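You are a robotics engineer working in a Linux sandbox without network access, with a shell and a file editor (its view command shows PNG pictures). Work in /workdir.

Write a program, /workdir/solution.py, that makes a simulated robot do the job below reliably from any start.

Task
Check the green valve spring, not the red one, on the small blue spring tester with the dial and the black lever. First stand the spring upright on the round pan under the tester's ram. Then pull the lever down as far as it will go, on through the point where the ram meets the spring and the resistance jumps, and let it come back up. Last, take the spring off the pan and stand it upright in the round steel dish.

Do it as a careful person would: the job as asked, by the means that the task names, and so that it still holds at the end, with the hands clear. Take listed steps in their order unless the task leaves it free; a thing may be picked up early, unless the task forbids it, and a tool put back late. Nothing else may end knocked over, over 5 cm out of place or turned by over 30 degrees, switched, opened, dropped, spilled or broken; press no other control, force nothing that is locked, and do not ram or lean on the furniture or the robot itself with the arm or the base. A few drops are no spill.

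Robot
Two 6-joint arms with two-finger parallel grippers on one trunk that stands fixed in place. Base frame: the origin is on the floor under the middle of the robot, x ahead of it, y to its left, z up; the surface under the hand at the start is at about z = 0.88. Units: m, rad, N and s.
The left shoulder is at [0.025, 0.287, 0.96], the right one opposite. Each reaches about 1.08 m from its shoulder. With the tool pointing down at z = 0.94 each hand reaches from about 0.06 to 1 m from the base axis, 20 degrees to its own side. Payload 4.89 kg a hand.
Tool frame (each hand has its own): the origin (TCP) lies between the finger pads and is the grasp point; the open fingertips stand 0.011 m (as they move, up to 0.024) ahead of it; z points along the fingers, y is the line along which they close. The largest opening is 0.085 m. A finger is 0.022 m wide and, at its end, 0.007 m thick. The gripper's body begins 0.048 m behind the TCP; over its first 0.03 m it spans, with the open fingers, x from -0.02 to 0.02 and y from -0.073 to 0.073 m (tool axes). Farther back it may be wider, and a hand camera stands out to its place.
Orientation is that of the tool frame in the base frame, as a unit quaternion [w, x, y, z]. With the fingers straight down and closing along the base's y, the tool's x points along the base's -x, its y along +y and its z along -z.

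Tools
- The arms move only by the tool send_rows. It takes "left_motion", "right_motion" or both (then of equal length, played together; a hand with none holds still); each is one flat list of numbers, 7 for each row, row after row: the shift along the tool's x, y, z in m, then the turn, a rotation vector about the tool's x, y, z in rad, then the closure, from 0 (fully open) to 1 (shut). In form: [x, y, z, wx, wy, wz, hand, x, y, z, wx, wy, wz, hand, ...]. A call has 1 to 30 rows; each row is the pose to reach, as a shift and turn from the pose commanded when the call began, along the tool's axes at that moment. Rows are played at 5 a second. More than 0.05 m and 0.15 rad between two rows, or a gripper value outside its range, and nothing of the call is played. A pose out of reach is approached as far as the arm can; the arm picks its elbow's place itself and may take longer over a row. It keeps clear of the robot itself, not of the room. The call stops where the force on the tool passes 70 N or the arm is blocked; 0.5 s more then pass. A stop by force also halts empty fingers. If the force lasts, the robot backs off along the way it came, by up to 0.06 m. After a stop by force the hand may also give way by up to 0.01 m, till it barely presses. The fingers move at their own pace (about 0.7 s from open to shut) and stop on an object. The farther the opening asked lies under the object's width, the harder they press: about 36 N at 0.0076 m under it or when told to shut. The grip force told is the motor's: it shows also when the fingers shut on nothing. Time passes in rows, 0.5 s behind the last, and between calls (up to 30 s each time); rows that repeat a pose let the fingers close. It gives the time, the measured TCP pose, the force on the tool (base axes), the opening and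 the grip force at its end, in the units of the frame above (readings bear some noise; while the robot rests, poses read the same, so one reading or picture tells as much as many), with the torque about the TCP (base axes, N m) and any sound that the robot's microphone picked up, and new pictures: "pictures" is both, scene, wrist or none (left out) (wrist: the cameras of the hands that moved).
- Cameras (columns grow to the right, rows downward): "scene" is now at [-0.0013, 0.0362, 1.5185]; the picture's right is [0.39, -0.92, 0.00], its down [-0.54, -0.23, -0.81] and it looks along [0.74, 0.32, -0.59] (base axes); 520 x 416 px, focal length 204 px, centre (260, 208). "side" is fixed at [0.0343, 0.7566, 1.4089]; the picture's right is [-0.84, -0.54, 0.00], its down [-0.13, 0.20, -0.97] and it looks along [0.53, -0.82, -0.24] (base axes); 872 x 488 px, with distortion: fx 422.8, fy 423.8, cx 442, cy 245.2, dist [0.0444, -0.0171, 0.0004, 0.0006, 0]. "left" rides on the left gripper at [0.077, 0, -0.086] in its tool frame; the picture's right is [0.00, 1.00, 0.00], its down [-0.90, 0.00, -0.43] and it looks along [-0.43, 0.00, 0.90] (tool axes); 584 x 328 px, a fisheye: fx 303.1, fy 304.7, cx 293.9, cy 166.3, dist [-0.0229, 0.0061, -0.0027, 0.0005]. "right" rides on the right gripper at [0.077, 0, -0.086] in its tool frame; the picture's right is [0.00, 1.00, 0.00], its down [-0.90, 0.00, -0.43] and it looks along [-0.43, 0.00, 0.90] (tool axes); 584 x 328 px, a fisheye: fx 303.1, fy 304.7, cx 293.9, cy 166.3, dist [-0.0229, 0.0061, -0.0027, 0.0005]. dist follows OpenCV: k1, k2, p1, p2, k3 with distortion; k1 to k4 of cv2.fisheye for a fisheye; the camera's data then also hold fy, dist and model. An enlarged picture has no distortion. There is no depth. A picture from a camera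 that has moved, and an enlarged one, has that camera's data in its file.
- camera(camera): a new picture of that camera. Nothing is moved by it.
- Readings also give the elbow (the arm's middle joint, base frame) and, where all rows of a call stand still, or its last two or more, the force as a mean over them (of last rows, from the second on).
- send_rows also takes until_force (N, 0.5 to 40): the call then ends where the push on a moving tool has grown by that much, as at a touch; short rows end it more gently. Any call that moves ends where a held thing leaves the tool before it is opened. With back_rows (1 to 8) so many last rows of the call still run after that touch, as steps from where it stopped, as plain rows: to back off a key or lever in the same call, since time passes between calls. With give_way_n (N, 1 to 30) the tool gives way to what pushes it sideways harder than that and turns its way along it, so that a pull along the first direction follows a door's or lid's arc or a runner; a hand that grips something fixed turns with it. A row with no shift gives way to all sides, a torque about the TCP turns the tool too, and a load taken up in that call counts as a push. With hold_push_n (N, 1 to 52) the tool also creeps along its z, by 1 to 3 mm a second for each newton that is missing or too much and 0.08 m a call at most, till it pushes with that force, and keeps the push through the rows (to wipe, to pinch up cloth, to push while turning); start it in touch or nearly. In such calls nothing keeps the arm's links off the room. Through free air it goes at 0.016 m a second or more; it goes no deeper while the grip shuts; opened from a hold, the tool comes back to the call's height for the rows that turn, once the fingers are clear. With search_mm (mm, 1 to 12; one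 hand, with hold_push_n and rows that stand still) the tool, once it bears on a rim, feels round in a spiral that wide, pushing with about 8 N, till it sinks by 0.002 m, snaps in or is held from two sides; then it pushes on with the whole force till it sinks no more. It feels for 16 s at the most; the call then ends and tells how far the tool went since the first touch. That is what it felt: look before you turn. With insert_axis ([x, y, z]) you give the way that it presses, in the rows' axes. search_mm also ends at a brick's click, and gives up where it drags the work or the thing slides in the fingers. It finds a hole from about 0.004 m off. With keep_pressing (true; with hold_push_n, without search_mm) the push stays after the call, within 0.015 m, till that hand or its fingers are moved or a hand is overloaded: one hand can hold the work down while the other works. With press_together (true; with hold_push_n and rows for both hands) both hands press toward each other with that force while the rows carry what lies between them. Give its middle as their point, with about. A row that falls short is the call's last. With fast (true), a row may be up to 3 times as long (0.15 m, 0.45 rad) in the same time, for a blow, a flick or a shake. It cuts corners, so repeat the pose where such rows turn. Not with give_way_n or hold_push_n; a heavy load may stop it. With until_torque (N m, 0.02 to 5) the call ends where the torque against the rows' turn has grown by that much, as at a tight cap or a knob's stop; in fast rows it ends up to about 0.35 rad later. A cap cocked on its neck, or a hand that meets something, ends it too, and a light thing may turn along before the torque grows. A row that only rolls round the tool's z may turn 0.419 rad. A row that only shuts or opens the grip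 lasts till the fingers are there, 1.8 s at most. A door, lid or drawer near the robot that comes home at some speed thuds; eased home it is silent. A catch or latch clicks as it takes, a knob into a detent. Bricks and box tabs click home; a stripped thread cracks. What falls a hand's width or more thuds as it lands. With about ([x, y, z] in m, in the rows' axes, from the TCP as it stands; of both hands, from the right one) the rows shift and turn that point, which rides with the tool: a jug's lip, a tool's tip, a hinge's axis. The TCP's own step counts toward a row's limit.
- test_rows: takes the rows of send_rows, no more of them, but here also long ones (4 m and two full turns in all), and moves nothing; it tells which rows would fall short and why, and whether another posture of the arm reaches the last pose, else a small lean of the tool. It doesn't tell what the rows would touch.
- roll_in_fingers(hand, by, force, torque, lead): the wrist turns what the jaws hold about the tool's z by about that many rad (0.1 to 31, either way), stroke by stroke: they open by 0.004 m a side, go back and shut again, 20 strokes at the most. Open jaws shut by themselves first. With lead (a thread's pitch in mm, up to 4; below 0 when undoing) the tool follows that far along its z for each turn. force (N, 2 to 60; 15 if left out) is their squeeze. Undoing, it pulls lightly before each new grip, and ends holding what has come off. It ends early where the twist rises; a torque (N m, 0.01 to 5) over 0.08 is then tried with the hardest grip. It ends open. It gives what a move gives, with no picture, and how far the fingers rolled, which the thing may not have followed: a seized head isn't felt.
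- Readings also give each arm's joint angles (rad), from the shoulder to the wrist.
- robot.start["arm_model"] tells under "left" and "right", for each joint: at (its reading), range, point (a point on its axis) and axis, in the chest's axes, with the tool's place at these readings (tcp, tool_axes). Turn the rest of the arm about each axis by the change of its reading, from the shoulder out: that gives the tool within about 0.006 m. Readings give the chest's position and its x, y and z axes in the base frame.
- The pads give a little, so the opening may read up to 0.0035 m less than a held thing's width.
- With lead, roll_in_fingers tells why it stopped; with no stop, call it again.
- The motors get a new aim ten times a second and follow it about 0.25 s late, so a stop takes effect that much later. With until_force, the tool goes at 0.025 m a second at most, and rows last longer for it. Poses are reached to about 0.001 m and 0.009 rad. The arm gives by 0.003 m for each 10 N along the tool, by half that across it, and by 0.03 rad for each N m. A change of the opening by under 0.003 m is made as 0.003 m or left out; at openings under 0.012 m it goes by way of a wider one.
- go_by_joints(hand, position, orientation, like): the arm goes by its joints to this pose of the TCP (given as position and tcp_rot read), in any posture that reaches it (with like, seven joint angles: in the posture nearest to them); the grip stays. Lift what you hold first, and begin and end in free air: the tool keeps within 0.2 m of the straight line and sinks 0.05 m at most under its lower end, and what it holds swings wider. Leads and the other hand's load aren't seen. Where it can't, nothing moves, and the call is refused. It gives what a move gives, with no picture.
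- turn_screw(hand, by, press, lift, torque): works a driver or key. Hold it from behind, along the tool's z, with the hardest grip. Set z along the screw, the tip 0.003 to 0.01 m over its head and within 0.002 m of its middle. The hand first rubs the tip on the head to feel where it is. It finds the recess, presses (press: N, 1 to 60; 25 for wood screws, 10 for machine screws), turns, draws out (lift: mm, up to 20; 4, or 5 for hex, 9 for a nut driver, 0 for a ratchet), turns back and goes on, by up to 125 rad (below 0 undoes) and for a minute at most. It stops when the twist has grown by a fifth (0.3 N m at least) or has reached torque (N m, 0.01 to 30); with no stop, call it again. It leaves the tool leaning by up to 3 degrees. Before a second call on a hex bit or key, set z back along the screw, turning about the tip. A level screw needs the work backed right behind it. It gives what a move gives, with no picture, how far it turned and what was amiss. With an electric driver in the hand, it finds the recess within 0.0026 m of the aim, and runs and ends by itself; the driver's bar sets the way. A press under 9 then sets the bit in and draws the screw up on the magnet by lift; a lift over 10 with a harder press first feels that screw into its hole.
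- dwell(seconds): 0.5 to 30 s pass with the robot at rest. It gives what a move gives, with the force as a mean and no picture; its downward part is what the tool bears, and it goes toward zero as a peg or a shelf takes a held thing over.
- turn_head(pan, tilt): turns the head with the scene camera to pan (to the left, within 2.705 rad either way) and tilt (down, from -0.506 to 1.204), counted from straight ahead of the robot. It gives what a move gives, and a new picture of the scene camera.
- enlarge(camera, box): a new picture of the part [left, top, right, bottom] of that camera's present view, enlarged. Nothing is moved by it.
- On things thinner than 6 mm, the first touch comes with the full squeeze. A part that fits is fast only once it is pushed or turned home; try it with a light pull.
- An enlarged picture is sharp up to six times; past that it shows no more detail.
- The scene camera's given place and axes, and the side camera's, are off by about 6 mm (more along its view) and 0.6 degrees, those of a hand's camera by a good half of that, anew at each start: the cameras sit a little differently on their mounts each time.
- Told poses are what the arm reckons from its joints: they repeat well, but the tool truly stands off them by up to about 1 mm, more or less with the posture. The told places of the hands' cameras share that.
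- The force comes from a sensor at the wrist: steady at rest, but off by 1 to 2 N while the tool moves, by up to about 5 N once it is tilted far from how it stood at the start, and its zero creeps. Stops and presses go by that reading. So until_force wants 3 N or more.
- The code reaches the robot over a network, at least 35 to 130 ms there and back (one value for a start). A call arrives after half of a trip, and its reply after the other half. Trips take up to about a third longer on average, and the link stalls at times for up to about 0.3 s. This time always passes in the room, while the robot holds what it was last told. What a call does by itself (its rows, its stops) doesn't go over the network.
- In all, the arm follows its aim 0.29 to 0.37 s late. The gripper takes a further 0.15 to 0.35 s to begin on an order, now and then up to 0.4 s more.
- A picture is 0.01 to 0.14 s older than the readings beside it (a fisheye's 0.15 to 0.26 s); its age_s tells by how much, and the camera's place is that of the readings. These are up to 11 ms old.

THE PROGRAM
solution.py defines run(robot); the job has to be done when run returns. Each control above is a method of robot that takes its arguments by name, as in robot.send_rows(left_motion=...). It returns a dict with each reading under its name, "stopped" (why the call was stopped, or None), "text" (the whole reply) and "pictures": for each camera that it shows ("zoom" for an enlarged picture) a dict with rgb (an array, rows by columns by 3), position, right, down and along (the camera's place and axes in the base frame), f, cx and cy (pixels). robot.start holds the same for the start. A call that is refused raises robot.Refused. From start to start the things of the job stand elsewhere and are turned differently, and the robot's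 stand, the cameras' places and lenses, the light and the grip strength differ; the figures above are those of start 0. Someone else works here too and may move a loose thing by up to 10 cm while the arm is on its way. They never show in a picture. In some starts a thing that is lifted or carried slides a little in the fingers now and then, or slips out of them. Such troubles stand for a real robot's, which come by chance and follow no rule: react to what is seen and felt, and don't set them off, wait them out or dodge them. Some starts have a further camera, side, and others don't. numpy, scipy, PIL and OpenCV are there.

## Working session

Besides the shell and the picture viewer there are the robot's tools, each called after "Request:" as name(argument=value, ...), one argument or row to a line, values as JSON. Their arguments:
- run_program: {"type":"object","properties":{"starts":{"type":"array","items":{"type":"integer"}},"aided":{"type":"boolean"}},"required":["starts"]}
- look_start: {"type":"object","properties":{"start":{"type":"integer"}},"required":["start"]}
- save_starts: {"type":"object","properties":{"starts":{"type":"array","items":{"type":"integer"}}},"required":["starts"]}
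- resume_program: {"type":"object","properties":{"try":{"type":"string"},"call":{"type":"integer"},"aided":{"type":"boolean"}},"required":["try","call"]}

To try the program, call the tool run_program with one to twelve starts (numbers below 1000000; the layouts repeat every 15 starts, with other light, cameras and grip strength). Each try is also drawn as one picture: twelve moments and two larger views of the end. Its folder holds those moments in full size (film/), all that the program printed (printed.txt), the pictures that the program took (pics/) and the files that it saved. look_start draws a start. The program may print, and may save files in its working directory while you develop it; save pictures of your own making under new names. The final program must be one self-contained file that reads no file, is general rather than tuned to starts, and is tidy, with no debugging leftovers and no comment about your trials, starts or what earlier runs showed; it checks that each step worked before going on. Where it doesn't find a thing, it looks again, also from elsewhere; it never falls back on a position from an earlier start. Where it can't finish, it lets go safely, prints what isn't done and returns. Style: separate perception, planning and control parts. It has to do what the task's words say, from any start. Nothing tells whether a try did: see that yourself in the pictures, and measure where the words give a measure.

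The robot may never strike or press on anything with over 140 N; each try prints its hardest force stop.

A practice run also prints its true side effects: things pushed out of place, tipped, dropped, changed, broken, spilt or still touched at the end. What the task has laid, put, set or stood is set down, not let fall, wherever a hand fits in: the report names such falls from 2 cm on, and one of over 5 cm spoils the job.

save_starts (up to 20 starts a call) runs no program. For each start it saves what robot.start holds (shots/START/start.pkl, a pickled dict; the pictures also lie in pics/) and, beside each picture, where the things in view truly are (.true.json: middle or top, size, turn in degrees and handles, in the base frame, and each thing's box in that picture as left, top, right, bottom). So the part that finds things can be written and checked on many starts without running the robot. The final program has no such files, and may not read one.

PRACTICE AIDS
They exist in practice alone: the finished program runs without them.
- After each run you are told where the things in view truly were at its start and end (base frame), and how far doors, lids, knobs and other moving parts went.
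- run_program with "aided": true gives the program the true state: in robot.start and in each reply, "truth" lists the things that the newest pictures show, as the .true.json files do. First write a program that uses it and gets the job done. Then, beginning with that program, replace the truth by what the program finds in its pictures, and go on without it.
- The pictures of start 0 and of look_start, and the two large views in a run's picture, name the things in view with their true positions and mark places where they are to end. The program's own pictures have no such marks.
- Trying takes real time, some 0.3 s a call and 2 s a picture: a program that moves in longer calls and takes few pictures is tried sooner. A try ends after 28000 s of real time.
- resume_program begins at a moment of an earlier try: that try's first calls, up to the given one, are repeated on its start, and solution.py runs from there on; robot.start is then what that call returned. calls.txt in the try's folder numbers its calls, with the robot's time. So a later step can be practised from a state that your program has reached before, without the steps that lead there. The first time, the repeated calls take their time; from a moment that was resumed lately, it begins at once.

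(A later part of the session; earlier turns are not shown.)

```bash
cd /workdir && cat src/d_planning.py
```

```text
# ======================================================================================
# Planning
# ======================================================================================

JOINTS = [0, 1, 3, 4, 5, 6]  # of the seven readings, the six that move
WRIST_SINGULAR = 0.3
HANDLE_WIDTH = 2 * LEVER_HANDLE.radius
HANDLE_OPENING = 0.056
PLAYS = (0.022, 0.01)  # how much wider than the spring the fingers open: as a rule, and if cramped
LEAST_GAP = 0.0035
TRAVEL_GAP = 0.022
LIFT = 0.005
EDGE_MARGIN = 0.1  # the spring is carried this far behind the bench's edge where it can be
PARKED = np.array([-0.15, -0.15, 0.85, 0.7, 1.57, -0.15])


def swing(axis, a, b, value, sign):
    """An angle about the axis that turns a till its product with b has the given value."""
    fixed = dot(axis, a) * dot(axis, b)
    cosine, sine = dot(a, b) - fixed, dot(np.cross(a, b), axis)
    with np.errstate(invalid="ignore"):
        return np.arctan2(sine, cosine) + sign * np.arccos((value - fixed) / np.hypot(cosine, sine))


class Arm:
    """Kinematics of an arm with three parallel middle joints, and balls along its links."""

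    def __init__(self, model, chest):
        self.zero = np.array(model["at"])[JOINTS]
        self.limits = np.array(model["range"])[JOINTS].T
        self.points = apply(chest, np.array(model["point"])[JOINTS])
        self.axes = unit(np.array(model["axis"])[JOINTS] @ chest[:3, :3].T)
        tool_turn = Rotation.from_matrix(np.array(model["tool_axes"]).T).as_matrix()
        self.tool_zero = chest @ pose_of(model["tcp"], tool_turn)
        base, shoulder, elbow, first, second, flange = self.points
        self.wrist = wrist = second + self.axes[4] * ((flange - second) @ self.axes[4])
        self.branch = min(product((1, -1), repeat=2), key=lambda branch: min(
            np.nan_to_num(effort(self.zero, self._solve(self.tool_zero, flip, branch)), nan=99)
            for flip in (1, -1)))
        inward = self.axes[1] * ((shoulder - elbow) @ self.axes[1])
        rods = [(0, base, base - 0.1 * Z, 0.075), (1, shoulder, elbow + inward, 0.062),
                (2, elbow + inward, elbow, 0.062), (2, elbow, first, 0.05),
                (3, first - 0.03 * unit(second - first), second, 0.048),
                (4, second - 0.03 * unit(wrist - second), wrist, 0.048),
                (4, wrist - 0.03 * unit(flange - wrist), (wrist + flange) / 2, 0.046)]
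        balls = [(link, centre, radius) for link, start, end, radius in rods for centre
                 in np.linspace(start, end, int(np.linalg.norm(end - start) / 0.04) + 2)]
        balls += [(5, centre, radius) for centre, radius
                  in zip(apply(self.tool_zero, HAND_BALLS.centres), HAND_BALLS.radii)]
        self.ball_links, self.ball_centres, self.ball_radii = map(np.array, zip(*balls))

    def _links(self, angles):
        links, turns = [np.eye(4)], np.moveaxis(angles - self.zero, -1, 0)
        for point, axis, angle in zip(self.points, self.axes, turns):
            axes = turn(axis, angle)
            links.append(links[-1] @ pose_of(point - axes @ point, axes))
        return np.stack(links[1:], -3)

    def tool(self, angles):
        return self._links(angles)[..., 5, :, :] @ self.tool_zero

    def balls(self, angles):
        links = self._links(angles)[..., self.ball_links, :, :]
        return rotate(links[..., :3, :3], self.ball_centres) + links[..., :3, 3]

    def _solve(self, poses, flip, branch):
        p, w = self.points, self.axes
        moved = poses @ inverse(self.tool_zero)
        wrist = apply(moved, [self.wrist])[..., 0, :] - p[0]
        first = swing(w[0], w[1], wrist, w[1] @ (self.wrist - p[0]), branch[0])
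        rest = turn(w[0], -first) @ moved[..., :3, :3]
        fifth = swing(w[4], w[5], w[1], (rest @ w[5]) @ w[1], flip)
        middle = angle_about(w[1], turn(w[4], fifth) @ w[5], rest @ w[5])
        sixth = angle_about(w[5], w[4], turn(w[4], -fifth) @ turn(w[1], -middle) @ rest @ w[4])
        reach = (p[0] - p[1] + rotate(turn(w[0], -first), wrist)
                 - turn(w[1], middle) @ (self.wrist - p[3]))
        upper, lower = p[2] - p[1], p[3] - p[2]
        third = swing(w[2], lower, upper, (dot(reach, reach) - upper @ upper - lower @ lower) / 2,
                      branch[1])
        second = angle_about(w[1], upper + turn(w[2], third) @ lower, reach)
        fourth = (middle - second - third * (w[1] @ w[2])) * (w[1] @ w[3])
        angles = self.zero + np.stack([first, second, third, fourth, fifth, sixth], -1)
        return self.limits.mean(0) + wrap(angles - self.limits.mean(0))

    def solve(self, poses, flip):
        """Joint angles for tool poses, with the wrist flipped either way; NaN out of reach."""
        return self._solve(poses, flip, self.branch)

    def flip_of(self, angles):
        return min((1, -1), key=lambda flip: np.nan_to_num(
            effort(angles, self.solve(self.tool(angles), flip)), nan=99))

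    def slack(self, angles):
        """How far (rad) the arm is from a joint's stop, a straight elbow or a straight wrist."""
        room = np.minimum(angles - self.limits[0], self.limits[1] - angles).min(-1) - 0.1
        room = np.minimum(room, np.minimum(angles[..., 2], np.abs(angles[..., 4])) - WRIST_SINGULAR)
        return np.nan_to_num(room, nan=-1)

    def follows(self, angles):
        """The least slack along paths of joint angles; below zero where a path jumps."""
        smooth = np.abs(np.diff(angles, axis=-2)).max((-1, -2)) < 0.6
        return np.where(smooth, self.slack(angles).min(-1), -1)


def joint_line(start, end):
    return np.linspace(start, end, int(effort(start, end) / 0.025) + 2)[1:]


def effort(start, end):
    return np.abs(end - start) @ [1, 1, 1, 0.5, 0.5, 0.3]


def grip_on_spring(pitch, height, setback, roll=0):
    """The tool's pose in the spring's frame."""
    axes = tool_axes(0, pitch * DEG) @ turn(Z, roll * DEG)
    return pose_of(height * Z - setback * axes[:, 2], axes)


def grip_width(held):
    return SPRING_LENGTH if is_held_by_ends(held) else 2 * COIL_RADIUS


def lying_at(spot, headings=np.arange(12) * 30 * DEG):
    """Poses of a spring that lies on a spot of the bench."""
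    axes = turn(Z, headings) @ turn(Y, np.pi / 2)
    return pose_of(spot + LYING_HEIGHT * Z - axes[:, :, 2] * SPRING_LENGTH / 2, axes)


STANDING_GRIPS = [grip_on_spring(*values) for values in (
    (23, 0.023, 0.008), (20, 0.031, 0.008), (24, 0.028, 0.01), (27, 0.022, 0.01),
    (35, 0.028, 0.006), (50, 0.028, 0.006), (65, 0.028, 0.006), (90, 0.028, 0.006),
    (65, 0.037, 0.008), (90, 0.037, 0.008))]
RIGHTING_GRIPS = [grip_on_spring(pitch, 0.025, 0.0145, roll)
                  for pitch, roll in ((21, 0), (27, 0), (35, 0), (45, 0), (48, 180), (60, 180))]
TOPPLING_GRIPS = [UPSIDE_DOWN @ grip for grip in RIGHTING_GRIPS]
SHIFTING_GRIPS = ([grip_on_spring(0, SPRING_LENGTH / 2, 0.0135, roll) for roll in (0, 90, 180, 270)]
                  + RIGHTING_GRIPS[::2] + TOPPLING_GRIPS[::2]
                  + [grip_on_spring(0, height, 0.0155, roll)
                     for height, roll in product((0.008, SPRING_LENGTH - 0.008), (0, 180))]
                  + [grip_on_spring(0, SPRING_LENGTH / 2, 0.019, roll) @ pose_of(aside * X)
                     for roll, aside in product((90, 270), (-0.011, 0.011))])
# The shut hand with the lower edge of its fingertips on the origin.
ROLLING_POSES = np.array([pose_of(axes=tool_axes(0, pitch * DEG))
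                          @ pose_of((0.009, 0, -0.024), turn(Z, roll))
                          for pitch, roll in product((85, 70, 55, 44, 33), (0, np.pi))])
ROLLING_STROKE = 0.028
# Ways out of a grip: lift first, then back along the tool, back on the level, and up.
APPROACHES = ((LIFT, 0.08, 0, 0.03), (LIFT, 0, 0.12, 0), (0.042, 0, 0.1, 0), (0.055, 0.06, 0, 0),
              (0.065, 0.025, 0, 0))
# First and last legs of a path round things: up, and back from the tester.
DETOURS = ((0, 0), (0.04, 0), (0, 0.06), (0.08, 0.04), (0.15, 0), (0.15, 0.1), (0.25, 0.1))
ROUND_ABOUT = pose_of(axes=turn(Z, np.arange(36) * 10 * DEG))


@dataclass
class Way:
    """Straight legs from a hover pose in free air, by a corner, to a pose at work."""
    poses: np.ndarray
    angles: np.ndarray  # at the hover pose
    opening: float
    worth: float


@dataclass
class Transfer:
    """How to take the spring, and the spring poses that it then goes to."""
    pick: Way
    goals: np.ndarray
    worth: float
    direct: bool = False


class Planner:
    """Finds poses and paths for one arm that keep clear of the world and of the robot."""

    def __init__(self, world, arm, angles, other_arm, held=None, failed=()):
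        self.world, self.arm, self.angles, self.held, self.failed = world, arm, angles, held, failed
        self.fixed = world.obstacles()
        self.robot = [other_arm, *TRUNK]
        self.lever = [Group(world.tester @ lever_swing(world.lever), TESTER_LEVER)]
        self.spring = [] if world.green is None else [Group(world.green, [SPRING])]

    def failures(self, angles):
        """How often a way to about these postures has gone wrong."""
        return sum(np.abs(angles - failed).max(-1) < 0.2 for failed in self.failed)

    def fall_risk(self, places):
        """From 0 to 1: how much harm a spring that sinks or slips at each place might do.

        It might fall far into the dish, catch on its rim, or hit the red spring.
        """
        x, y, height = np.moveaxis(places - self.world.dish, -1, 0)
        over = np.interp(np.hypot(x, y) - 0.4 * height, [0.03, 0.07], [1, 0])
        risk = over * np.interp(height, [0.095, 0.125, 0.2], [0.1, 0.7, 1])
        for red in self.world.reds:
            aside = np.linalg.norm((places - spring_middle(red))[..., :2], axis=-1)
            over = np.interp(aside, [0.045, 0.075], [1, 0])
            risk = np.maximum(risk, over * np.interp(height, [0.115, 0.135], [1, 0.5]))
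        return risk

    # ---- Gaps -------------------------------------------------------------------------

    def hand_gap(self, poses, opening, solids):
        return nearest(solids, apply(poses, hand_points(round(opening, 3)))).min(-1)

    def load_gap(self, poses, held):
        points = apply(poses @ held, SPRING.skin(0.012))
        return nearest(self.fixed + self.lever, points).min(-1)

    def arm_gap(self, angles):
        arm, links = self.arm, self.arm.ball_links
        centres, radii = arm.balls(angles), arm.ball_radii
        beyond_elbow = (links >= 2) & (links < 5)
        room = nearest(self.fixed + self.lever + self.spring, centres[..., beyond_elbow, :])
        shoulder = centres[..., [np.argmax(links == 1)], :]  # its housing hangs to the bench top
        gaps = [room - radii[beyond_elbow], 0.012 - self.world.clutter.inland(shoulder),
                nearest(self.robot, centres[..., links >= 2, :]) - radii[links >= 2] - 0.03]
        for inner, outer, spare in ((links <= 2, links == 5, 0.018),
                                    (links <= 1, links >= 3, 0.033)):
            offsets = centres[..., inner, None, :] - centres[..., None, outer, :]
            spans = np.linalg.norm(offsets, axis=-1) - radii[inner, None] - radii[outer]
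            gaps.append(spans.min(-1) - spare)
        return np.concatenate(gaps, -1).min(-1)

    def travel_gap(self, angles, opening):
        poses = self.arm.tool(angles)
        gap = np.minimum(self.arm_gap(angles),
                         self.hand_gap(poses, opening, self.fixed + self.lever + self.spring))
        if self.held is None:
            return gap
        return np.minimum(gap, self.load_gap(poses, self.held) + 0.005)

    # ---- Travel through free air ------------------------------------------------------

    def _leave(self, angles, offset):
        """Joint angles along a straight shift of the tool, or None."""
        start = self.arm.tool(angles)
        poses = line(start, shifted(start, offset), 0.012)
        path = np.vstack([angles, self.arm.solve(poses, self.arm.flip_of(angles))])
        return path if self.arm.follows(path) > -0.08 else None

    def _detours(self, goal):
        back = -self.world.tester[:3, 0]
        offsets = [rise * Z + retreat * back for rise, retreat in DETOURS]
        outs = [self._leave(self.angles, offset) for offset in offsets]
        ins = [self._leave(goal, offset) for offset in offsets]
        pairs = sorted(product(range(len(offsets)), repeat=2), key=sum)
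        pairs = [(outs[i], ins[j][::-1]) for i, j in pairs
                 if outs[i] is not None and ins[j] is not None]
        yield joint_line(self.angles, goal)
        for out, back_in in pairs:
            yield np.vstack([out, joint_line(out[-1], back_in[0]), back_in])
        chance = np.random.default_rng(0)
        for _ in range(150 if pairs else 0):
            out, back_in = pairs[chance.integers(len(pairs))]
            via = (out[-1] + back_in[0]) / 2 + chance.normal(0, [0.3, 0.3, 0.4, 0.8, 0.8, 0.8])
            via = np.clip(via, self.arm.limits[0] + 0.3, self.arm.limits[1] - 0.3)
            if abs(via[4]) > WRIST_SINGULAR:
                legs = joint_line(out[-1], via), joint_line(via, back_in[0])
                yield np.vstack([out, *legs, back_in])

    def _hazard(self, path):
        """Ranks paths for a carried spring: by nearness to the bench's edge, then by exposure."""
        places = self.arm.tool(path)[:, :3, 3]
        inland = self.world.clutter.inland(places)
        shortfall = min(EDGE_MARGIN, inland[0], inland[-1]) - inland.min()
        strides = np.linalg.norm(np.diff(places, axis=0), axis=1)
        exposure = strides @ (1 + 4 * self.fall_risk(places[1:]))
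        exposure += 0.15 * effort(path[:-1], path[1:]).sum()
        return np.digitize(shortfall, [0.015, 0.06]), exposure

    def travel(self, goal, opening):
        """A path of joint angles to the goal and the gap at each of its steps, or None."""
        ends = np.array([self.angles, goal])
        end_gaps, end_places = self.travel_gap(ends, opening), self.arm.tool(ends)[:, :3, 3]
        paths = self._detours(goal)
        for path in paths if self.held is None else sorted(paths, key=self._hazard):
            spans = np.linalg.norm(self.arm.tool(path)[:, None, :3, 3] - end_places, axis=-1)
            needed = np.minimum((end_gaps - 0.002 + 0.05 * spans).min(1), TRAVEL_GAP)
            needed[np.abs(path[:, 4]) < WRIST_SINGULAR] = 0.03
            if np.all(self.travel_gap(path[::8], opening) > needed[::8]):
                gaps = self.travel_gap(path, opening)
                if np.all(gaps > needed):
                    return path, gaps
        return None

    def viewpoints(self, target, heading, pitch, distance):
        """Joint angles from which the hand's camera sees a target, nearest to the wish first."""
        changes = lattice(np.arange(-60, 61, 12), [-12, 0, 12, 24], [-0.06, 0, 0.06])
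        wishes = changes + [heading, pitch, distance]
        axes = self.world.tester[:3, :3] @ tool_axes(wishes[:, 0] * DEG, (wishes[:, 1] - 22) * DEG)
        eyes = target - wishes[:, 2:] * rotate(axes, turn(Y, -22 * DEG) @ Z)
        poses = pose_of(eyes - axes @ HAND_CAMERA[:3, 3], axes)
        found = []
        for flip in (1, -1):
            angles = self.arm.solve(poses, flip)
            usable = self.arm.slack(angles) > 0.05
            angles, miss = angles[usable], np.abs(changes[usable]) @ [1 / 12, 1 / 8, 10]
            clear = self.travel_gap(angles, FULL_OPENING) > 0.04 if usable.any() else usable[:0]
            costs = miss + 0.3 * effort(self.angles, angles) + 3 * (angles[:, 4] > 0)
            found += zip(costs[clear], angles[clear])
        return [angles for _, angles in sorted(found, key=lambda pair: pair[0])[:4]]

    # ---- Taking and setting down the spring -------------------------------------------

    def feasible(self, finals, openings):
        """Those tool poses that the arm reaches with the hand clear: poses, flips and gaps."""
        slack = np.stack([self.arm.slack(self.arm.solve(finals, flip)) for flip in (1, -1)], -1)
        gaps = np.where(slack.max(-1) > 0, np.inf, 0)
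        for opening, solid in product(openings, self.fixed + self.lever):
            left = gaps > LEAST_GAP
            gaps[left] = np.minimum(gaps[left], self.hand_gap(finals[left], opening, [solid]))
        rows, sides = np.nonzero((slack > 0) & (gaps > LEAST_GAP)[:, None])
        return finals[rows], 1 - 2 * sides, gaps[rows]

    def stances(self, springs, grip, play):
        """The feasible tool poses with that grip on any of the springs."""
        raised = shifted(springs, 0.003 * Z * is_lying(springs)[:, None])  # room for the fingertips
        finals = (raised[:, None] @ ROUND_ABOUT @ grip).reshape(-1, 4, 4)
        finals = finals[(np.abs(finals[:, 2, 1]) < 0.1) & (finals[:, 2, 2] < -0.1)]
        width = grip_width(inverse(grip))
        return self.feasible(finals, (width + play, width))

    def way_to(self, stances, opening, start, held=None):
        """The best way to any of the stances, to take the spring or to set it down."""
        finals, flips, gaps = (np.repeat(values, len(APPROACHES), axis=0) for values in stances)
        lift, back, level_back, rise = np.tile(APPROACHES, (len(stances[0]), 1)).T[..., None]
        corners = lift * Z
        hovers = corners + rise * Z - finals[:, :3, 2] * (back + level_back * (X + Y))
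        shifts = np.concatenate([np.linspace(hovers, corners, 8, axis=1),
                                 corners[:, None] * [[0.7], [0.4], [0]]], 1)
        poses = shifted(finals[:, None], shifts)
        angles = self.arm.solve(poses, flips[:, None])
        slack = self.arm.follows(angles)
        failures = self.failures(angles[:, -1])
        from_above, extra_high = lift[:, 0] > LIFT, lift[:, 0] > 0.06
        flips_wrist = angles[:, 0, 4] * start[4] < 0
        near_edge = np.maximum(EDGE_MARGIN - self.world.clutter.inland(poses[:, 0, :3, 3]), 0)
        risk = self.fall_risk(poses[:, :8, :3, 3]).mean(1)
        if held is not None:
            carry = np.linspace(self.arm.tool(start)[:3, 3], poses[:, 0, :3, 3], 8)
            risk += self.fall_risk(carry).mean(0)
        bonus = (0.01 * np.minimum(slack, 0.3) + 0.004 * from_above * (held is not None)
                 - 0.001 * effort(start, angles[:, 0]) - 0.004 * flips_wrist - 0.001 * extra_high
                 - 0.01 * failures - 0.08 * near_edge - 0.02 * risk - 0.02 * hovers[:, 2])

        def worth(rows):
            return np.minimum(gaps[rows], 0.012) + 0.1 * np.minimum(gaps[rows], 0.03) + bonus[rows]

        def best(rows, count):
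            rows = rows[gaps[rows] > LEAST_GAP]
            return rows[np.argsort(-worth(rows))[:count]]

        usable = (slack > 0) & (np.linalg.norm(hovers, axis=1) > 0.075) & (failures < 2)
        rows = best(np.flatnonzero(usable), 300)
        gaps[rows] = np.minimum(gaps[rows], self.arm_gap(angles[rows][:, ::5]).min(-1) - 0.008)
        rows, solids = best(rows, 150), self.fixed + self.lever
        gaps[rows] *= self.hand_gap(poses[rows, 0], opening, solids) > 0.015
        if held is not None:
            gaps[rows] = np.minimum(gaps[rows], 2 * self.load_gap(poses[rows, :8], held).min(-1))
        rows = best(rows, 40)
        gaps[rows] = np.minimum(gaps[rows], self.hand_gap(poses[rows], opening, solids).min(-1))
        return next((Way(poses[row, [0, 7, -1]], angles[row, 0], opening, worth(row))
                     for row in best(rows, 1)), None)

    def way_to_unload(self, goals):
        """The way to set the held spring down at a goal or, failing that, on the bench."""
        spots = self.free_spots(self.arm.tool(self.angles)[:3, 3])
        choices = [goals, *(pose_of(spot)[None] for spot in spots), *map(lying_at, spots)]
        ways = (self.way_to(self.stances(places, inverse(self.held), play),
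                            grip_width(self.held) + play, self.angles, self.held)
                for places, play in product(choices, PLAYS))
        return next(filter(None, ways), None)

    def transfer(self, spring, goals, grips, plays=PLAYS):
        """The best way to take the spring that also lets it be set down at a goal, or None."""
        options = []
        for play, grip in product(plays, grips):
            if len(options) >= (3 if play == plays[0] else 1):
                break
            held = inverse(grip)
            picks = self.stances(spring[None], grip, play)
            puts = self.stances(goals if len(picks[0]) else goals[:0], grip, plays[0])
            pick = len(puts[0]) and self.way_to(picks, grip_width(held) + play, self.angles)
            put = pick and self.way_to(puts, grip_width(held) + plays[0], pick.angles, held)
            if put:
                options.append(Transfer(pick, goals, pick.worth + put.worth))
        return max(options, key=lambda option: option.worth, default=None)

    def free_spots(self, near):
        """Places on the bench with room all round, best first."""
        spots = apply(self.world.tester, lattice(np.arange(-0.3, -0.1, 0.02),
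                                                 np.arange(-0.3, 0.3, 0.02), [0]))
        others = [solid for solid in self.fixed if not isinstance(solid, Box)]
        room = np.minimum(nearest(others, spots + 0.02 * Z), 0.11)
        bare, inland = self.world.clutter.elbow_room(spots), self.world.clutter.inland(spots)
        worth = (room + np.minimum(bare, 0.08) + 0.5 * np.minimum(inland, 0.13)
                 - 0.1 * np.linalg.norm(spots - near, axis=1))
        worth[(room < 0.045) | (bare < 0.04) | (inland < 0.06)] = -np.inf
        chosen = []
        while worth.max() > -np.inf and len(chosen) < 4:
            chosen.append(spots[worth.argmax()])
            worth[np.linalg.norm(spots - chosen[-1], axis=1) < 0.06] = -np.inf
        return chosen

    def next_transfer(self, goals):
        """The move that brings the spring to a goal, or else nearer to it by way of the bench."""
        spring = self.world.green
        standing, lying = is_upright(spring), is_lying(spring)
        grips = STANDING_GRIPS if standing else RIGHTING_GRIPS if lying else []
        direct = self.transfer(spring, goals, grips, PLAYS[:1])
        if direct:
            return replace(direct, direct=True)
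        stands = pose_of(np.reshape(self.free_spots(spring[:3, 3]), (-1, 3)))
        for stand in stands:
            step = self.transfer(spring, stand[None], grips)
            if step and self.transfer(stand, goals, STANDING_GRIPS[::2], PLAYS[:1]):
                return step
        for stand in () if standing else stands:
            lies = [lie for lie in lying_at(stand[:3, 3])[::2]
                    if self.transfer(lie, stand[None], RIGHTING_GRIPS[2:3], PLAYS[:1])]
            step = lies and self.transfer(spring, np.array(lies),
                                          SHIFTING_GRIPS if lying else TOPPLING_GRIPS)
            if step:
                return step
        if not (standing or lying):
            return self.transfer(spring, stands[:1] @ UPSIDE_DOWN, UPSIDE_DOWN @ STANDING_GRIPS)
        return None

    def way_to_roll(self):
        """A way onto the top of a hemmed-in spring, or None, and the shift that frees it."""
        spring = self.world.green
        rise = SPRING_RADIUS if is_lying(spring) else SPRING_LENGTH / 2
        top, draws = spring_middle(spring) + rise * Z, ROLLING_STROKE * ROUND_ABOUT[:, :3, 0]
        rolled = top + draws / 2
        inland = self.world.clutter.inland(rolled)
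        room = np.minimum(nearest(self.fixed, rolled), inland - 0.04) - np.maximum(inland - 0.36, 0)
        draw = draws[np.argmax(room - 0.15 * np.abs(draws @ spring[:3, 2]))]
        for share in (-0.15, 0) if is_lying(spring) else (0.3,):
            finals = pose_of(top + share * draw) @ ROUND_ABOUT[:, None] @ ROLLING_POSES
            finals = finals.reshape(-1, 4, 4)
            clear = self.hand_gap(shifted(finals, draw), 0, self.fixed + self.lever) > LEAST_GAP
            way = self.way_to(self.feasible(finals[clear], [0]), 0, self.angles)
            if way:
                break
        return way, draw

    # ---- The lever --------------------------------------------------------------------

    def way_to_lever(self):
        """A grip on the handle that the arm can keep all through the lever's travel, or None."""
        handle = pose_of(PIVOT + 0.176 * LEVER_REST,
                         np.column_stack([np.cross(np.cross(-Y, LEVER_REST), -LEVER_REST),
                                          np.cross(-Y, LEVER_REST), -LEVER_REST]))
        sweep = self.world.tester @ lever_swing(np.linspace(0, LEVER_TRAVEL + 4 * DEG, 12))
        options = []
        leans = (-80, -65, -50, -35, -20, 20, 35, 50, 65, 80)
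        for roll, lean, side, flip in product(range(-90, 91, 30), leans, (0, np.pi), (1, -1)):
            grip = handle @ pose_of(axes=turn(Z, roll * DEG) @ turn(Y, lean * DEG) @ turn(Z, side))
            grip = grip @ pose_of(-0.002 * Z)
            final = self.world.tester @ lever_swing(self.world.lever) @ grip
            approach = final @ pose_of(np.linspace(-0.08, 0, 5)[:, None] * Z)
            angles = [self.arm.solve(poses, flip) for poses in (approach, sweep @ grip)]
            slack = min(self.arm.follows(path) for path in angles)
            if slack < 0 or self.hand_gap(approach, HANDLE_OPENING, self.lever).min() < LEAST_GAP:
                continue
            gap = min(self.hand_gap(np.vstack([approach, sweep @ grip]), HANDLE_OPENING,
                                    self.fixed + self.spring).min(),
                      self.arm_gap(np.vstack(angles)).min())
            if gap > 0.01:
                worth = (min(gap, 0.03) + 0.05 * min(slack, 0.3) - 0.00015 * abs(roll)
                         - 0.0001 * abs(abs(lean) - 50) - 0.001 * effort(self.angles, angles[0][0]))
                worth -= 0.01 * self.failures(angles[0][-1])
                options.append(Way(approach[::2], angles[0][0], HANDLE_OPENING, worth))
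        return max(options, key=lambda way: way.worth, default=None)


def pan_goals(world):
    return (world.tester @ pose_of(PAN_SEAT.end))[None]


def is_on_pan(world):
    foot = apply(inverse(world.tester), [world.green[:3, 3]])[0]
    return is_upright(world.green) and np.linalg.norm(foot - PAN_SEAT.end) < 0.009


def is_in_dish(world):
    offset = world.green[:2, 3] - world.dish[:2]
    return is_upright(world.green) and np.linalg.norm(offset) < DISH_FLOOR_RADIUS - SPRING_RADIUS


def dish_goals(world):
    offsets = np.vstack([0 * X, 0.012 * turn(Z, np.arange(6) * 60 * DEG)[:, :, 0]])
    return pose_of(world.dish + DISH_FLOOR * Z + offsets)
```

```bash
cd /workdir && wc src/e_control.py && sed -n 1,330p src/e_control.py
```

```text
  607  2657 26424 src/e_control.py
# ======================================================================================
# Control
# ======================================================================================

class Setback(Exception):
    """A step went wrong in a way that another attempt may mend."""


class Stuck(Exception):
    """The job cannot be taken any further."""


class Hand:
    """One arm with its gripper; turns poses and paths into calls of the robot."""

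    def __init__(self, robot, name, readings):
        self.robot, self.name, self.readings = robot, name, readings
        chest = pose_of(readings["chest position"], np.array(readings["chest axes"]).T)
        self.arm = Arm(readings["arm_model"][name], chest)
        self.closure = 0.0
        self.clasped = FULL_OPENING  # the opening at which the fingers last closed on something
        self.blocks = 0  # how many calls in a row ended with the arm blocked

    def _reading(self, key):
        return np.array(self.readings[f"{self.name}_{key}"], float)

    @property
    def pose(self):
        turned = Rotation.from_quat(np.roll(self._reading("tcp_rot"), -1))
        return pose_of(self._reading("position"), turned.as_matrix())

    @property
    def angles(self):
        return self._reading("joint angles")[JOINTS]

    @property
    def opening(self):
        return float(self._reading("gripper_width"))

    @property
    def force(self):
        return self._reading("ft_force")

    def balls(self):
        return Balls(self.arm.balls(self.angles), self.arm.ball_radii)

    def _call(self, tool, **arguments):
        try:
            reply = tool(**arguments)
        except self.robot.Refused as refusal:
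            raise Setback(f"a move was refused: {refusal}") from refusal
        self.readings.update(reply)
        self.blocks = self.blocks + 1 if "blocked" in (reply["stopped"] or "") else 0
        if self.blocks > 3:
            raise Stuck("the arm is blocked")
        return reply["stopped"]

    def step(self, steps, **options):
        """Play poses given in the tool's commanded frame; tells why that stopped, if it did."""
        shifts, spins = difference(np.eye(4), steps)
        rows = np.column_stack([shifts, spins, np.full(len(steps), self.closure)])
        return self._call(self.robot.send_rows, **{f"{self.name}_motion": rows.ravel().tolist()},
                          **options)

    def play(self, poses, **options):
        for first in range(0, len(poses), 22):
            part = poses[first:first + 22]
            stopped = self.step(inverse(self.pose) @ part, **options)
            if stopped or not is_near(self.pose, part[-1], 0.006, 0.06):
                raise Setback(stopped or "the hand fell short of its pose")

    def move(self, goal, step=0.012, **options):
        """Go straight to a pose."""
        self.play(line(self.pose, goal, step), **options)

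    def feel(self, goal, step):
        """Go straight toward a pose till something is touched; tells whether it was."""
        poses = line(self.pose, goal, step)
        for first in range(0, len(poses), 30):
            stopped = self.step(inverse(self.pose) @ poses[first:first + 30], until_force=4)
            if stopped and "force" not in stopped:
                raise Setback(stopped)
            if stopped:
                return True
        return False

    def travel(self, path, gaps):
        """Follow a path of joint angles, slower where the gaps round the arm are small."""
        poses = self.arm.tool(path)
        shifts, spins = difference(np.vstack([self.pose[None], poses[:-1]]), poses)
        shares = np.maximum(np.linalg.norm(shifts, axis=1) / np.clip(0.6 * gaps, 0.012, 0.036),
                            np.linalg.norm(spins, axis=1) / 0.11)
        rows, filled, crossing = [], 0, False
        for index, angles in enumerate(path):
            if abs(angles[4]) < WRIST_SINGULAR - 0.08:
                if not crossing and index:
                    self.play(np.array(rows + [poses[index - 1]]))
                rows, filled, crossing = [], 0, True
            elif crossing:
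                self._by_joints(poses[index], angles)
                crossing = False
            else:
                filled += shares[index]
                if index + 1 == len(path) or filled + shares[index + 1] > 1:
                    rows, filled = rows + [poses[index]], 0
        self.play(np.array(rows))
        if np.abs(self.angles - path[-1]).max() > 0.15:
            raise Setback("the arm did not take the planned posture")

    def retrace(self, path):
        """Go a short way back along a path on which the arm was stopped."""
        misses = effort(self.angles, path)
        behind = path[:misses.argmin()][::-1][:10]
        if misses.min() < 0.3 and np.all(np.abs(behind[:, 4]) > WRIST_SINGULAR):
            self.play(self.arm.tool(behind))

    def _by_joints(self, pose, angles):
        quaternion = np.roll(Rotation.from_matrix(pose[:3, :3]).as_quat(), 1)
        stopped = self._call(self.robot.go_by_joints, hand=self.name, position=pose[:3, 3].tolist(),
                             orientation=quaternion.tolist(), like=np.insert(angles, 2, 0).tolist())
        if stopped:
            raise Setback(stopped)

    def set_opening(self, opening):
        closure = float(np.clip(1 - opening / FULL_OPENING, 0, 1))
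        if closure != self.closure:
            self.closure = closure
            self.step(np.tile(np.eye(4), (3, 1, 1)))

    def clasp(self, width):
        """Shut the fingers; tells whether they hold a thing of about that width."""
        self.set_opening(0)
        self.clasped = self.opening
        return 0.6 * width < self.opening < width + 0.006

    def still_holds(self):
        return self.closure == 1 and self.opening > self.clasped - 0.004


# Places to look from: the target in the tester's frame, heading, pitch and distance.
SURVEY_STATIONS = (((-0.03, 0, 0.25), 0, 22, 0.37), ((-0.03, 0, 0.08), -35, 45, 0.38),
                   ((-0.1, 0, 0), 0, 75, 0.44), ((-0.03, 0, 0.08), 35, 45, 0.38))
SEARCH_STATIONS = (*(((x, y, 0), 0, 72, 0.36) for x in (-0.2, 0.0) for y in (0.0, -0.25, 0.25)),
                   *SURVEY_STATIONS, *(((0.17, y, 0), 0, 55, 0.36) for y in (-0.18, 0.18)))


class Job:
    """Each step looks, plans, acts and checks, and starts over after a setback."""

    def __init__(self, robot):
        readings = dict(robot.start)
        self.hands = [Hand(robot, name, readings) for name in ("left", "right")]
        self.eyes = Eyes(robot, self.hands)
        self.world = None
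        self.held = None  # the spring's pose in the tool frame while it is held
        self.way = None  # the way that the hand last took to a grip
        self.set_down = True  # false from when the spring is taken till it is properly set down
        self.odd_touches = 0  # how often the held spring met something at an unexpected height
        self.dead_ends = 0  # how often in a row no grip on the spring could be planned
        self.swaps = 0  # how often in a row the arms were changed without getting at the spring
        self.doubts = 0  # how many approaches in a row ended because the spring seemed elsewhere
        self.failed = {hand.name: [] for hand in self.hands}  # postures where a way went wrong
        self.way_out = []  # poses that lead from close quarters back into free air
        self.views = []  # all that the tester and the cameras' mounts are fitted to
        self.sightings = []

    @property
    def hand(self):
        return self.hands[0]

    def planner(self):
        return Planner(self.world, self.hand.arm, self.hand.angles, self.hands[1].balls(),
                       self.held, self.failed[self.hand.name])

    def travel(self, *goals):
        """Take the working arm to the first of the joint goals that it can get to."""
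        routes = (self.planner().travel(goal, self.hand.opening) for goal in goals)
        path, gaps = next(filter(None, routes), (None, None))
        if path is None:
            raise Setback("no free path was found")
        try:
            self.hand.travel(path, gaps)
        except Setback:
            self.hand.retrace(path)
            raise

    def go_to_station(self, target, *wish):
        self.travel(*self.planner().viewpoints(apply(self.world.tester, [target])[0], *wish))

    @contextmanager
    def noting_failure(self):
        """If the present way goes wrong, later plans keep away from its posture."""
        try:
            yield
        except Setback:
            if self.held is None or self.hand.still_holds():
                flip = self.hand.arm.flip_of(self.way.angles)
                self.failed[self.hand.name].append(self.hand.arm.solve(self.way.poses[-1], flip))
            raise

    def go_to_hover(self, way):
        self.way = way
        if self.held is None:
            self.hand.set_opening(way.opening)
        with self.noting_failure():
            self.travel(way.angles)

    def enter(self, poses):
        """Go warily through close quarters, keeping note of the way back."""
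        with self.noting_failure():
            for pose in poses:
                self.way_out.append(self.hand.pose)
                self.hand.move(pose, until_force=9)

    def back_out(self):
        while self.way_out:
            self.hand.move(self.way_out.pop(), step=0.008)

    def raise_way_out(self, rise):
        """Keep a spring that has sunk in the fingers clear of a rim that it was lifted over."""
        _, corner, final = self.way.poses
        if self.way_out and rise > 0.004 and (corner - final)[2, 3] > 2 * LIFT:
            self.way_out = [shifted(pose, rise * Z) for pose in (*self.way_out, self.hand.pose)]

    def attempt(self, step, tries):
        """Repeat a step till it reports success."""
        for _ in range(tries):
            try:
                if step():
                    return
            except Setback as setback:
                print("Setback:", setback)
                self.recover()
        raise Stuck("too many setbacks")

    def recover(self):
        try:
            if self.hand.closure == 1 and (self.held is None or not self.hand.still_holds()):
                self.let_go()
            self.back_out()
        except Setback as setback:
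            print("Setback on the way back:", setback)
        self.way_out.clear()

    # ---- Getting to know the bench ----------------------------------------------------

    def begin(self):
        found = self.eyes.search_tester()
        if found is None:
            raise Stuck("the spring tester was not found")
        tester, closer = found
        self.world, self.views = World(tester), [closer]
        self.take_in([self.eyes.overview(tester)])
        self.hands.sort(key=lambda hand: -np.linalg.norm(hand.arm.points[0] - tester[:3, 3]))
        self.change_hands()
        self.locate_dish()

    def change_hands(self):
        """Park the working arm and go on with the other, whose camera is calibrated first."""
        self.attempt(self.park, 3)
        self.hands.reverse()
        if all(view.camera != self.hand.name for view in self.views):
            self.attempt(self.survey, 3)

    def park(self):
        self.travel(PARKED, PARKED + [0.3, -0.2, 0.2, 0, 0, 0.3])
        return True

    def survey(self):
        self.hand.set_opening(FULL_OPENING)
        visited, closer, wide = set(), [], []
        for station in (each for each in 2 * SURVEY_STATIONS if each not in visited):
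            try:
                self.go_to_station(*station)
            except Setback as setback:
                print("A place to look from was not reached:", setback)
                continue
            visited.add(station)
            closer.append(self.eyes.from_hand(self.hand))
            wide += [self.eyes.from_hand(self.hand, wide=True), self.eyes.from_head()]
        if len(closer) < 2:
            return False
        mount, pad_quality = fit_hand_mount(closer)
        mounts = {**self.eyes.mounts, self.hand.name: mount}
        for view in closer:
            view.remount(mount)
        reaches = [0.025, 0.018, 0.012, 0.008, 0.005, 0.003, 0.002, 0.0015]
        tester, quality = fit_tester(self.views + closer, self.world.tester, reaches, mounts)
        if min(quality, pad_quality) < 0.45:
            return False
        self.world.tester, self.eyes.mounts = tester, mounts
        self.views += closer
        self.take_in(wide)
        return True

    def take_in(self, views):
        """Add wide views to the picture of the bench."""
        for view in views + [view for view, _ in self.sightings]:
            view.remount(self.eyes.mounts[view.camera])
        for view in sorted(views, key=lambda view: view.camera != "scene"):
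            self.world.update(view, self.held is not None)
        self.sightings += [(view, self.world.clouds()) for view in views]
        self.world.clutter = Clutter(self.world.tester, self.sightings)

    def look(self, wide=False):
        """Update the world from the hand's camera; tells whether the green spring shows."""
        return self.world.update(self.eyes.from_hand(self.hand, wide), self.held is not None)

    def search(self, found):
        """Look from one place after another till found(view) holds."""
        def shows():
            return (found(self.eyes.from_hand(self.hand))
                    or found(self.eyes.from_hand(self.hand, wide=True))
                    or found(self.eyes.overview(self.world.tester)))

        if shows():
            return True
        for station in SEARCH_STATIONS:
            try:
                self.go_to_station(*station)
            except Setback:
                continue
            if shows():
                return True
        return False

    def locate_spring(self):
        self.world.green = None
        if not self.search(self.world.update):
            raise Stuck("the green spring was not found")
```

```bash
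cd /workdir && sed -n '331,$p' src/e_control.py
```

```text
        if not is_upright(self.world.green):
            middle = spring_middle(inverse(self.world.tester) @ self.world.green)
            with suppress(Setback):
                self.go_to_station(middle, 0, 62, 0.28)
                self.look()

    def locate_dish(self):
        def shows_dish(view):
            self.world.update(view, self.held is not None)
            return self.world.dish_sure

        if not (self.world.dish_sure or self.search(shows_dish)):
            raise Stuck("the dish was not found")

    # ---- Moving the spring ------------------------------------------------------------

    def bring_spring(self, goals, arrived):
        """Stand the spring at one of goals(world), till arrived(world) is seen to hold."""
        def step():
            if self.held is not None:
                self.put_down(goals)
            if self.world.green is None:
                self.locate_spring()
            self.locate_dish()
            if self.set_down and arrived(self.world):
                return True
            transfer = self.planner().next_transfer(goals(self.world))
            if transfer is None and arrived(self.world):
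                return True
            if transfer is None:
                self.get_unstuck()
            elif self.pick_up(transfer):
                self.put_down(goals if transfer.direct else lambda world: transfer.goals)
            return False

        self.attempt(step, 30)

    def get_unstuck(self):
        """With no grip on offer, roll the spring into the open or let the other arm try."""
        self.dead_ends += 1
        way, draw = self.planner().way_to_roll()
        if way is None or self.dead_ends % 3 == (0 if is_lying(self.world.green) else 1):
            self.swaps += 1
            if self.swaps > 4:
                raise Stuck("neither arm can get at the spring where it is")
            self.change_hands()
            self.world.green = None
            return
        self.swaps = 0
        self.go_to_hover(way)
        if self.spring_stays(close_up=False):
            self.world.green = None
            self.enter(way.poses[1:2])
            if self.hand.feel(shifted(way.poses[-1], -0.006 * Z), step=0.0012):
                pressed = shifted(self.hand.pose, -0.002 * Z)
                self.way_out.append(shifted(pressed, draw + 0.02 * Z))
                stroke = line(pressed, shifted(pressed, draw), 0.003)
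                self.hand.play(np.vstack([pressed[None], stroke]), until_force=25)
            self.back_out()

    def spring_stays(self, close_up):
        """Look again; tells whether the spring is still where it was thought to be."""
        before, view = self.world.green, self.eyes.from_hand(self.hand)
        in_sight = is_in_sight(view, before, self.world.supports())
        if close_up and not in_sight:  # the sliver that shows from under the ram would mislead
            return True
        if not self.world.update(view) and in_sight:
            seen, must_show = find_spring_by_outline(view, before), not close_up and self.doubts < 2
            self.world.green = before if seen is None and not must_show else seen
            return self.world.green is not None
        shift = np.linalg.norm(spring_middle(self.world.green) - spring_middle(before))
        if self.doubts > 2 and shift < 0.018:
            self.world.green = before
        return is_same_stance(self.world.green, before, 0.005 + 0.002 * self.doubts)

    def pick_up(self, transfer):
        """Take the spring, unless it turns out to be elsewhere than planned."""
        planned = self.world.green
        self.go_to_hover(transfer.pick)
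        hover, corner, final = transfer.pick.poses
        for legs in ([], [halfway(hover, corner)], [corner, final]):
            correction = spring_middle(self.world.green) - spring_middle(planned)
            self.enter([shifted(pose, correction) for pose in legs])
            if not self.spring_stays(close_up=len(legs) == 2):
                self.doubts += 1
                self.back_out()
                return False
        held, self.world.green = between_fingers(inverse(self.hand.pose) @ self.world.green), None
        self.doubts, self.dead_ends, self.swaps, self.set_down = 0, 0, 0, False
        if not self.hand.clasp(grip_width(held)):
            raise Setback("the fingers did not close on the spring")
        self.held = held
        self.back_out()
        return True

    def grip_stays(self):
        """Look again; tells whether the held spring and the dish are as they were."""
        held, dish = self.held, self.world.dish
        view = self.eyes.from_hand(self.hand)
        if not self.hand.still_holds():
            raise Setback("the spring is no longer in the fingers")
        self.world.update(view, holding=True)
        seen = None if is_lying(view.tool @ held) else find_held_spring(view, held)
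        self.held = held if seen is None else seen
        self.raise_way_out((view.tool @ (held - self.held))[2, 3])
        return (is_near(held, self.held, 0.004, 0.07) and self.world.dish_sure
                and np.linalg.norm(self.world.dish - dish) < 0.007)

    def put_down(self, goals):
        """Set the held spring down at one of goals(world) or, failing that, on the bench."""
        self.grip_stays()
        for patience in reversed(range(5)):
            with suppress(Stuck):
                self.locate_dish()
            way = self.planner().way_to_unload(goals(self.world))
            if way is None:
                raise Setback("there is no way to set the spring down")
            hover, corner, final = way.poses
            self.go_to_hover(way)
            if patience and not self.grip_stays():
                continue
            self.enter([halfway(hover, corner)])
            if not patience or self.grip_stays():
                break
            self.back_out()
        just_above = shifted(final, 0.02 * Z)
        self.enter([corner, just_above] if corner[2, 3] > just_above[2, 3] else [corner])
        self.touch_down(final)
        self.let_go()

    def touch_down(self, final):
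        """Lower the spring till it stands on something, which should be at the final pose."""
        def miss():
            return (self.hand.pose @ self.held - goal)[2, 3] + 0.001

        goal = final @ self.held
        self.way_out.append(self.hand.pose)
        if not self.hand.feel(shifted(final, -0.035 * Z), step=0.0012):
            raise Setback("the spring met nothing to stand on")
        if abs(miss()) > 0.0075:
            self.grip_stays()
        if abs(miss()) > 0.0075 and self.odd_touches < 2:
            self.odd_touches += 1
            self.world.dish_sure = False
            self.raise_way_out(miss())
            raise Setback("the spring did not touch down at the expected height")
        self.odd_touches, self.set_down = 0, self.hand.still_holds()

    def let_go(self):
        self.held = None
        self.hand.set_opening(self.way.opening)
        self.back_out()

    # ---- The lever --------------------------------------------------------------------

    def test_spring(self):
        """Press the spring on the pan; tells whether it stayed there and the lever is back up."""
        self.bring_spring(pan_goals, is_on_pan)
        way = self.planner().way_to_lever()
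        if way is None:
            self.change_hands()
            return False
        self.go_to_hover(way)
        self.enter(way.poses[-1:])
        if not self.hand.clasp(HANDLE_WIDTH):
            raise Setback("the fingers did not close on the lever's handle")
        stroke = LeverStroke(self.hand, self.world.tester, self.world.lever)
        self.world.green = None
        try:
            with self.noting_failure():
                stroke.down()
        finally:
            stroke.up()
        released_at = stroke.angle
        self.let_go()
        angle = self.locate_lever(released_at)
        self.world.lever = angle if angle > 6 * DEG else 0.0
        self.locate_spring()
        return self.world.lever == 0 and is_on_pan(self.world)

    def locate_lever(self, released_at):
        """The lever's angle as seen or, if the ram shows from nowhere, as last felt."""
        for station in SURVEY_STATIONS:
            with suppress(Setback):
                self.go_to_station(*station)
                angle = find_lever(self.eyes.from_hand(self.hand), self.world.tester)
                if angle is not None:
                    return angle
        return released_at

    # ---- Giving up --------------------------------------------------------------------

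    def make_safe(self):
        """Set down what is held, as well as can be, and take the hand away."""
        def unload():
            if self.held is not None:
                self.put_down(lambda world: np.empty((0, 4, 4)))
            return True

        def lower():
            below = shifted(self.hand.pose, -0.09 * Z)
            if self.held is not None and self.hand.feel(below, step=0.003):
                self.way_out.append(shifted(self.hand.pose, 0.08 * Z))
                self.let_go()
            return self.held is None

        for step, tries in ((unload, 2), (lower, 8), (self.park, 2)):
            with suppress(Stuck):
                self.attempt(step, tries)


class LeverStroke:
    """Takes a gripped lever down to its stop and back along its arc."""

    def __init__(self, hand, tester, angle):
        self.hand, self.tester, self.aim = hand, tester, angle
        self.grip = inverse(tester @ lever_swing(angle)) @ hand.pose
        self.rest_force = hand.force

    def _spoke(self, tool):
        return apply(inverse(self.tester), [tool[:3, 3]])[0] - PIVOT

    @property
    def angle(self):
        return angle_about(-Y, self.grip[:3, 3] - PIVOT, self._spoke(self.hand.pose))

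    @property
    def load(self):
        """The force on the hand along the lever, against the pull, and along the pivot."""
        axes = self.tester[:3, :3] @ turn(-Y, self.angle)
        return (self.hand.force - self.rest_force) @ axes @ np.column_stack(
            [LEVER_REST, np.cross(Y, LEVER_REST), Y])

    def turn_to(self, aim):
        aims = np.linspace(self.aim, aim, int(abs(aim - self.aim) / (2 * DEG)) + 2)[1:]
        steps = inverse(lever_swing(self.aim) @ self.grip) @ lever_swing(aims) @ self.grip
        stopped = self.hand.step(np.vstack([steps, steps[-1:], steps[-1:]]))
        self.aim = self.angle if stopped else aim
        if stopped:
            raise Setback(stopped)

    def down(self):
        """Pull on through the spring's resistance till the lever stands against its stop."""
        while self.angle < LEVER_TRAVEL - 3.5 * DEG:
            if self.load[1] > 48 or self.aim > self.angle + 10 * DEG:
                raise Setback("the lever is blocked short of its stop")
            stride = 8 if self.aim < 36 * DEG else 3 if self.aim < 69 * DEG else 1.5
            self.turn_to(self.aim + stride * DEG)
        sprung = self.load[1]
        # Past the lever's travel the fingers are sliding, and the load can grow no further.
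        while self.load[1] < sprung + (13 if self.angle < LEVER_TRAVEL + 1 * DEG else 5):
            if self.angle > LEVER_TRAVEL + 4 * DEG:
                raise Setback("the lever's stop was not felt")
            self.turn_to(self.aim + 1 * DEG)

    def up(self):
        """Guide the lever back till it is all but home."""
        while self.aim > 1.1 * DEG and self.load[1] > -12:
            self.turn_to(max(self.aim - (20 if self.aim > 25 * DEG else 8) * DEG, 1 * DEG))


def run(robot):
    job = Job(robot)
    steps = [("find the tester and the dish", job.begin),
             ("stand the green spring on the pan", lambda: job.bring_spring(pan_goals, is_on_pan)),
             ("pull the lever and let it come back up", lambda: job.attempt(job.test_spring, 4)),
             ("stand the spring in the dish", lambda: job.bring_spring(dish_goals, is_in_dish)),
             ("take the hand away", lambda: job.attempt(job.park, 3))]
    for index, (_, step) in enumerate(steps):
        try:
            step()
        except (Stuck, robot.Refused) as reason:
            if job.world is not None and job.world.clutter is not None:
                job.make_safe()
            print(f"Stopped: {reason}. Not done:", "; ".join(name for name, _ in steps[index:]))
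            return
    print("Done: the spring was tested and stands in the dish.")
```

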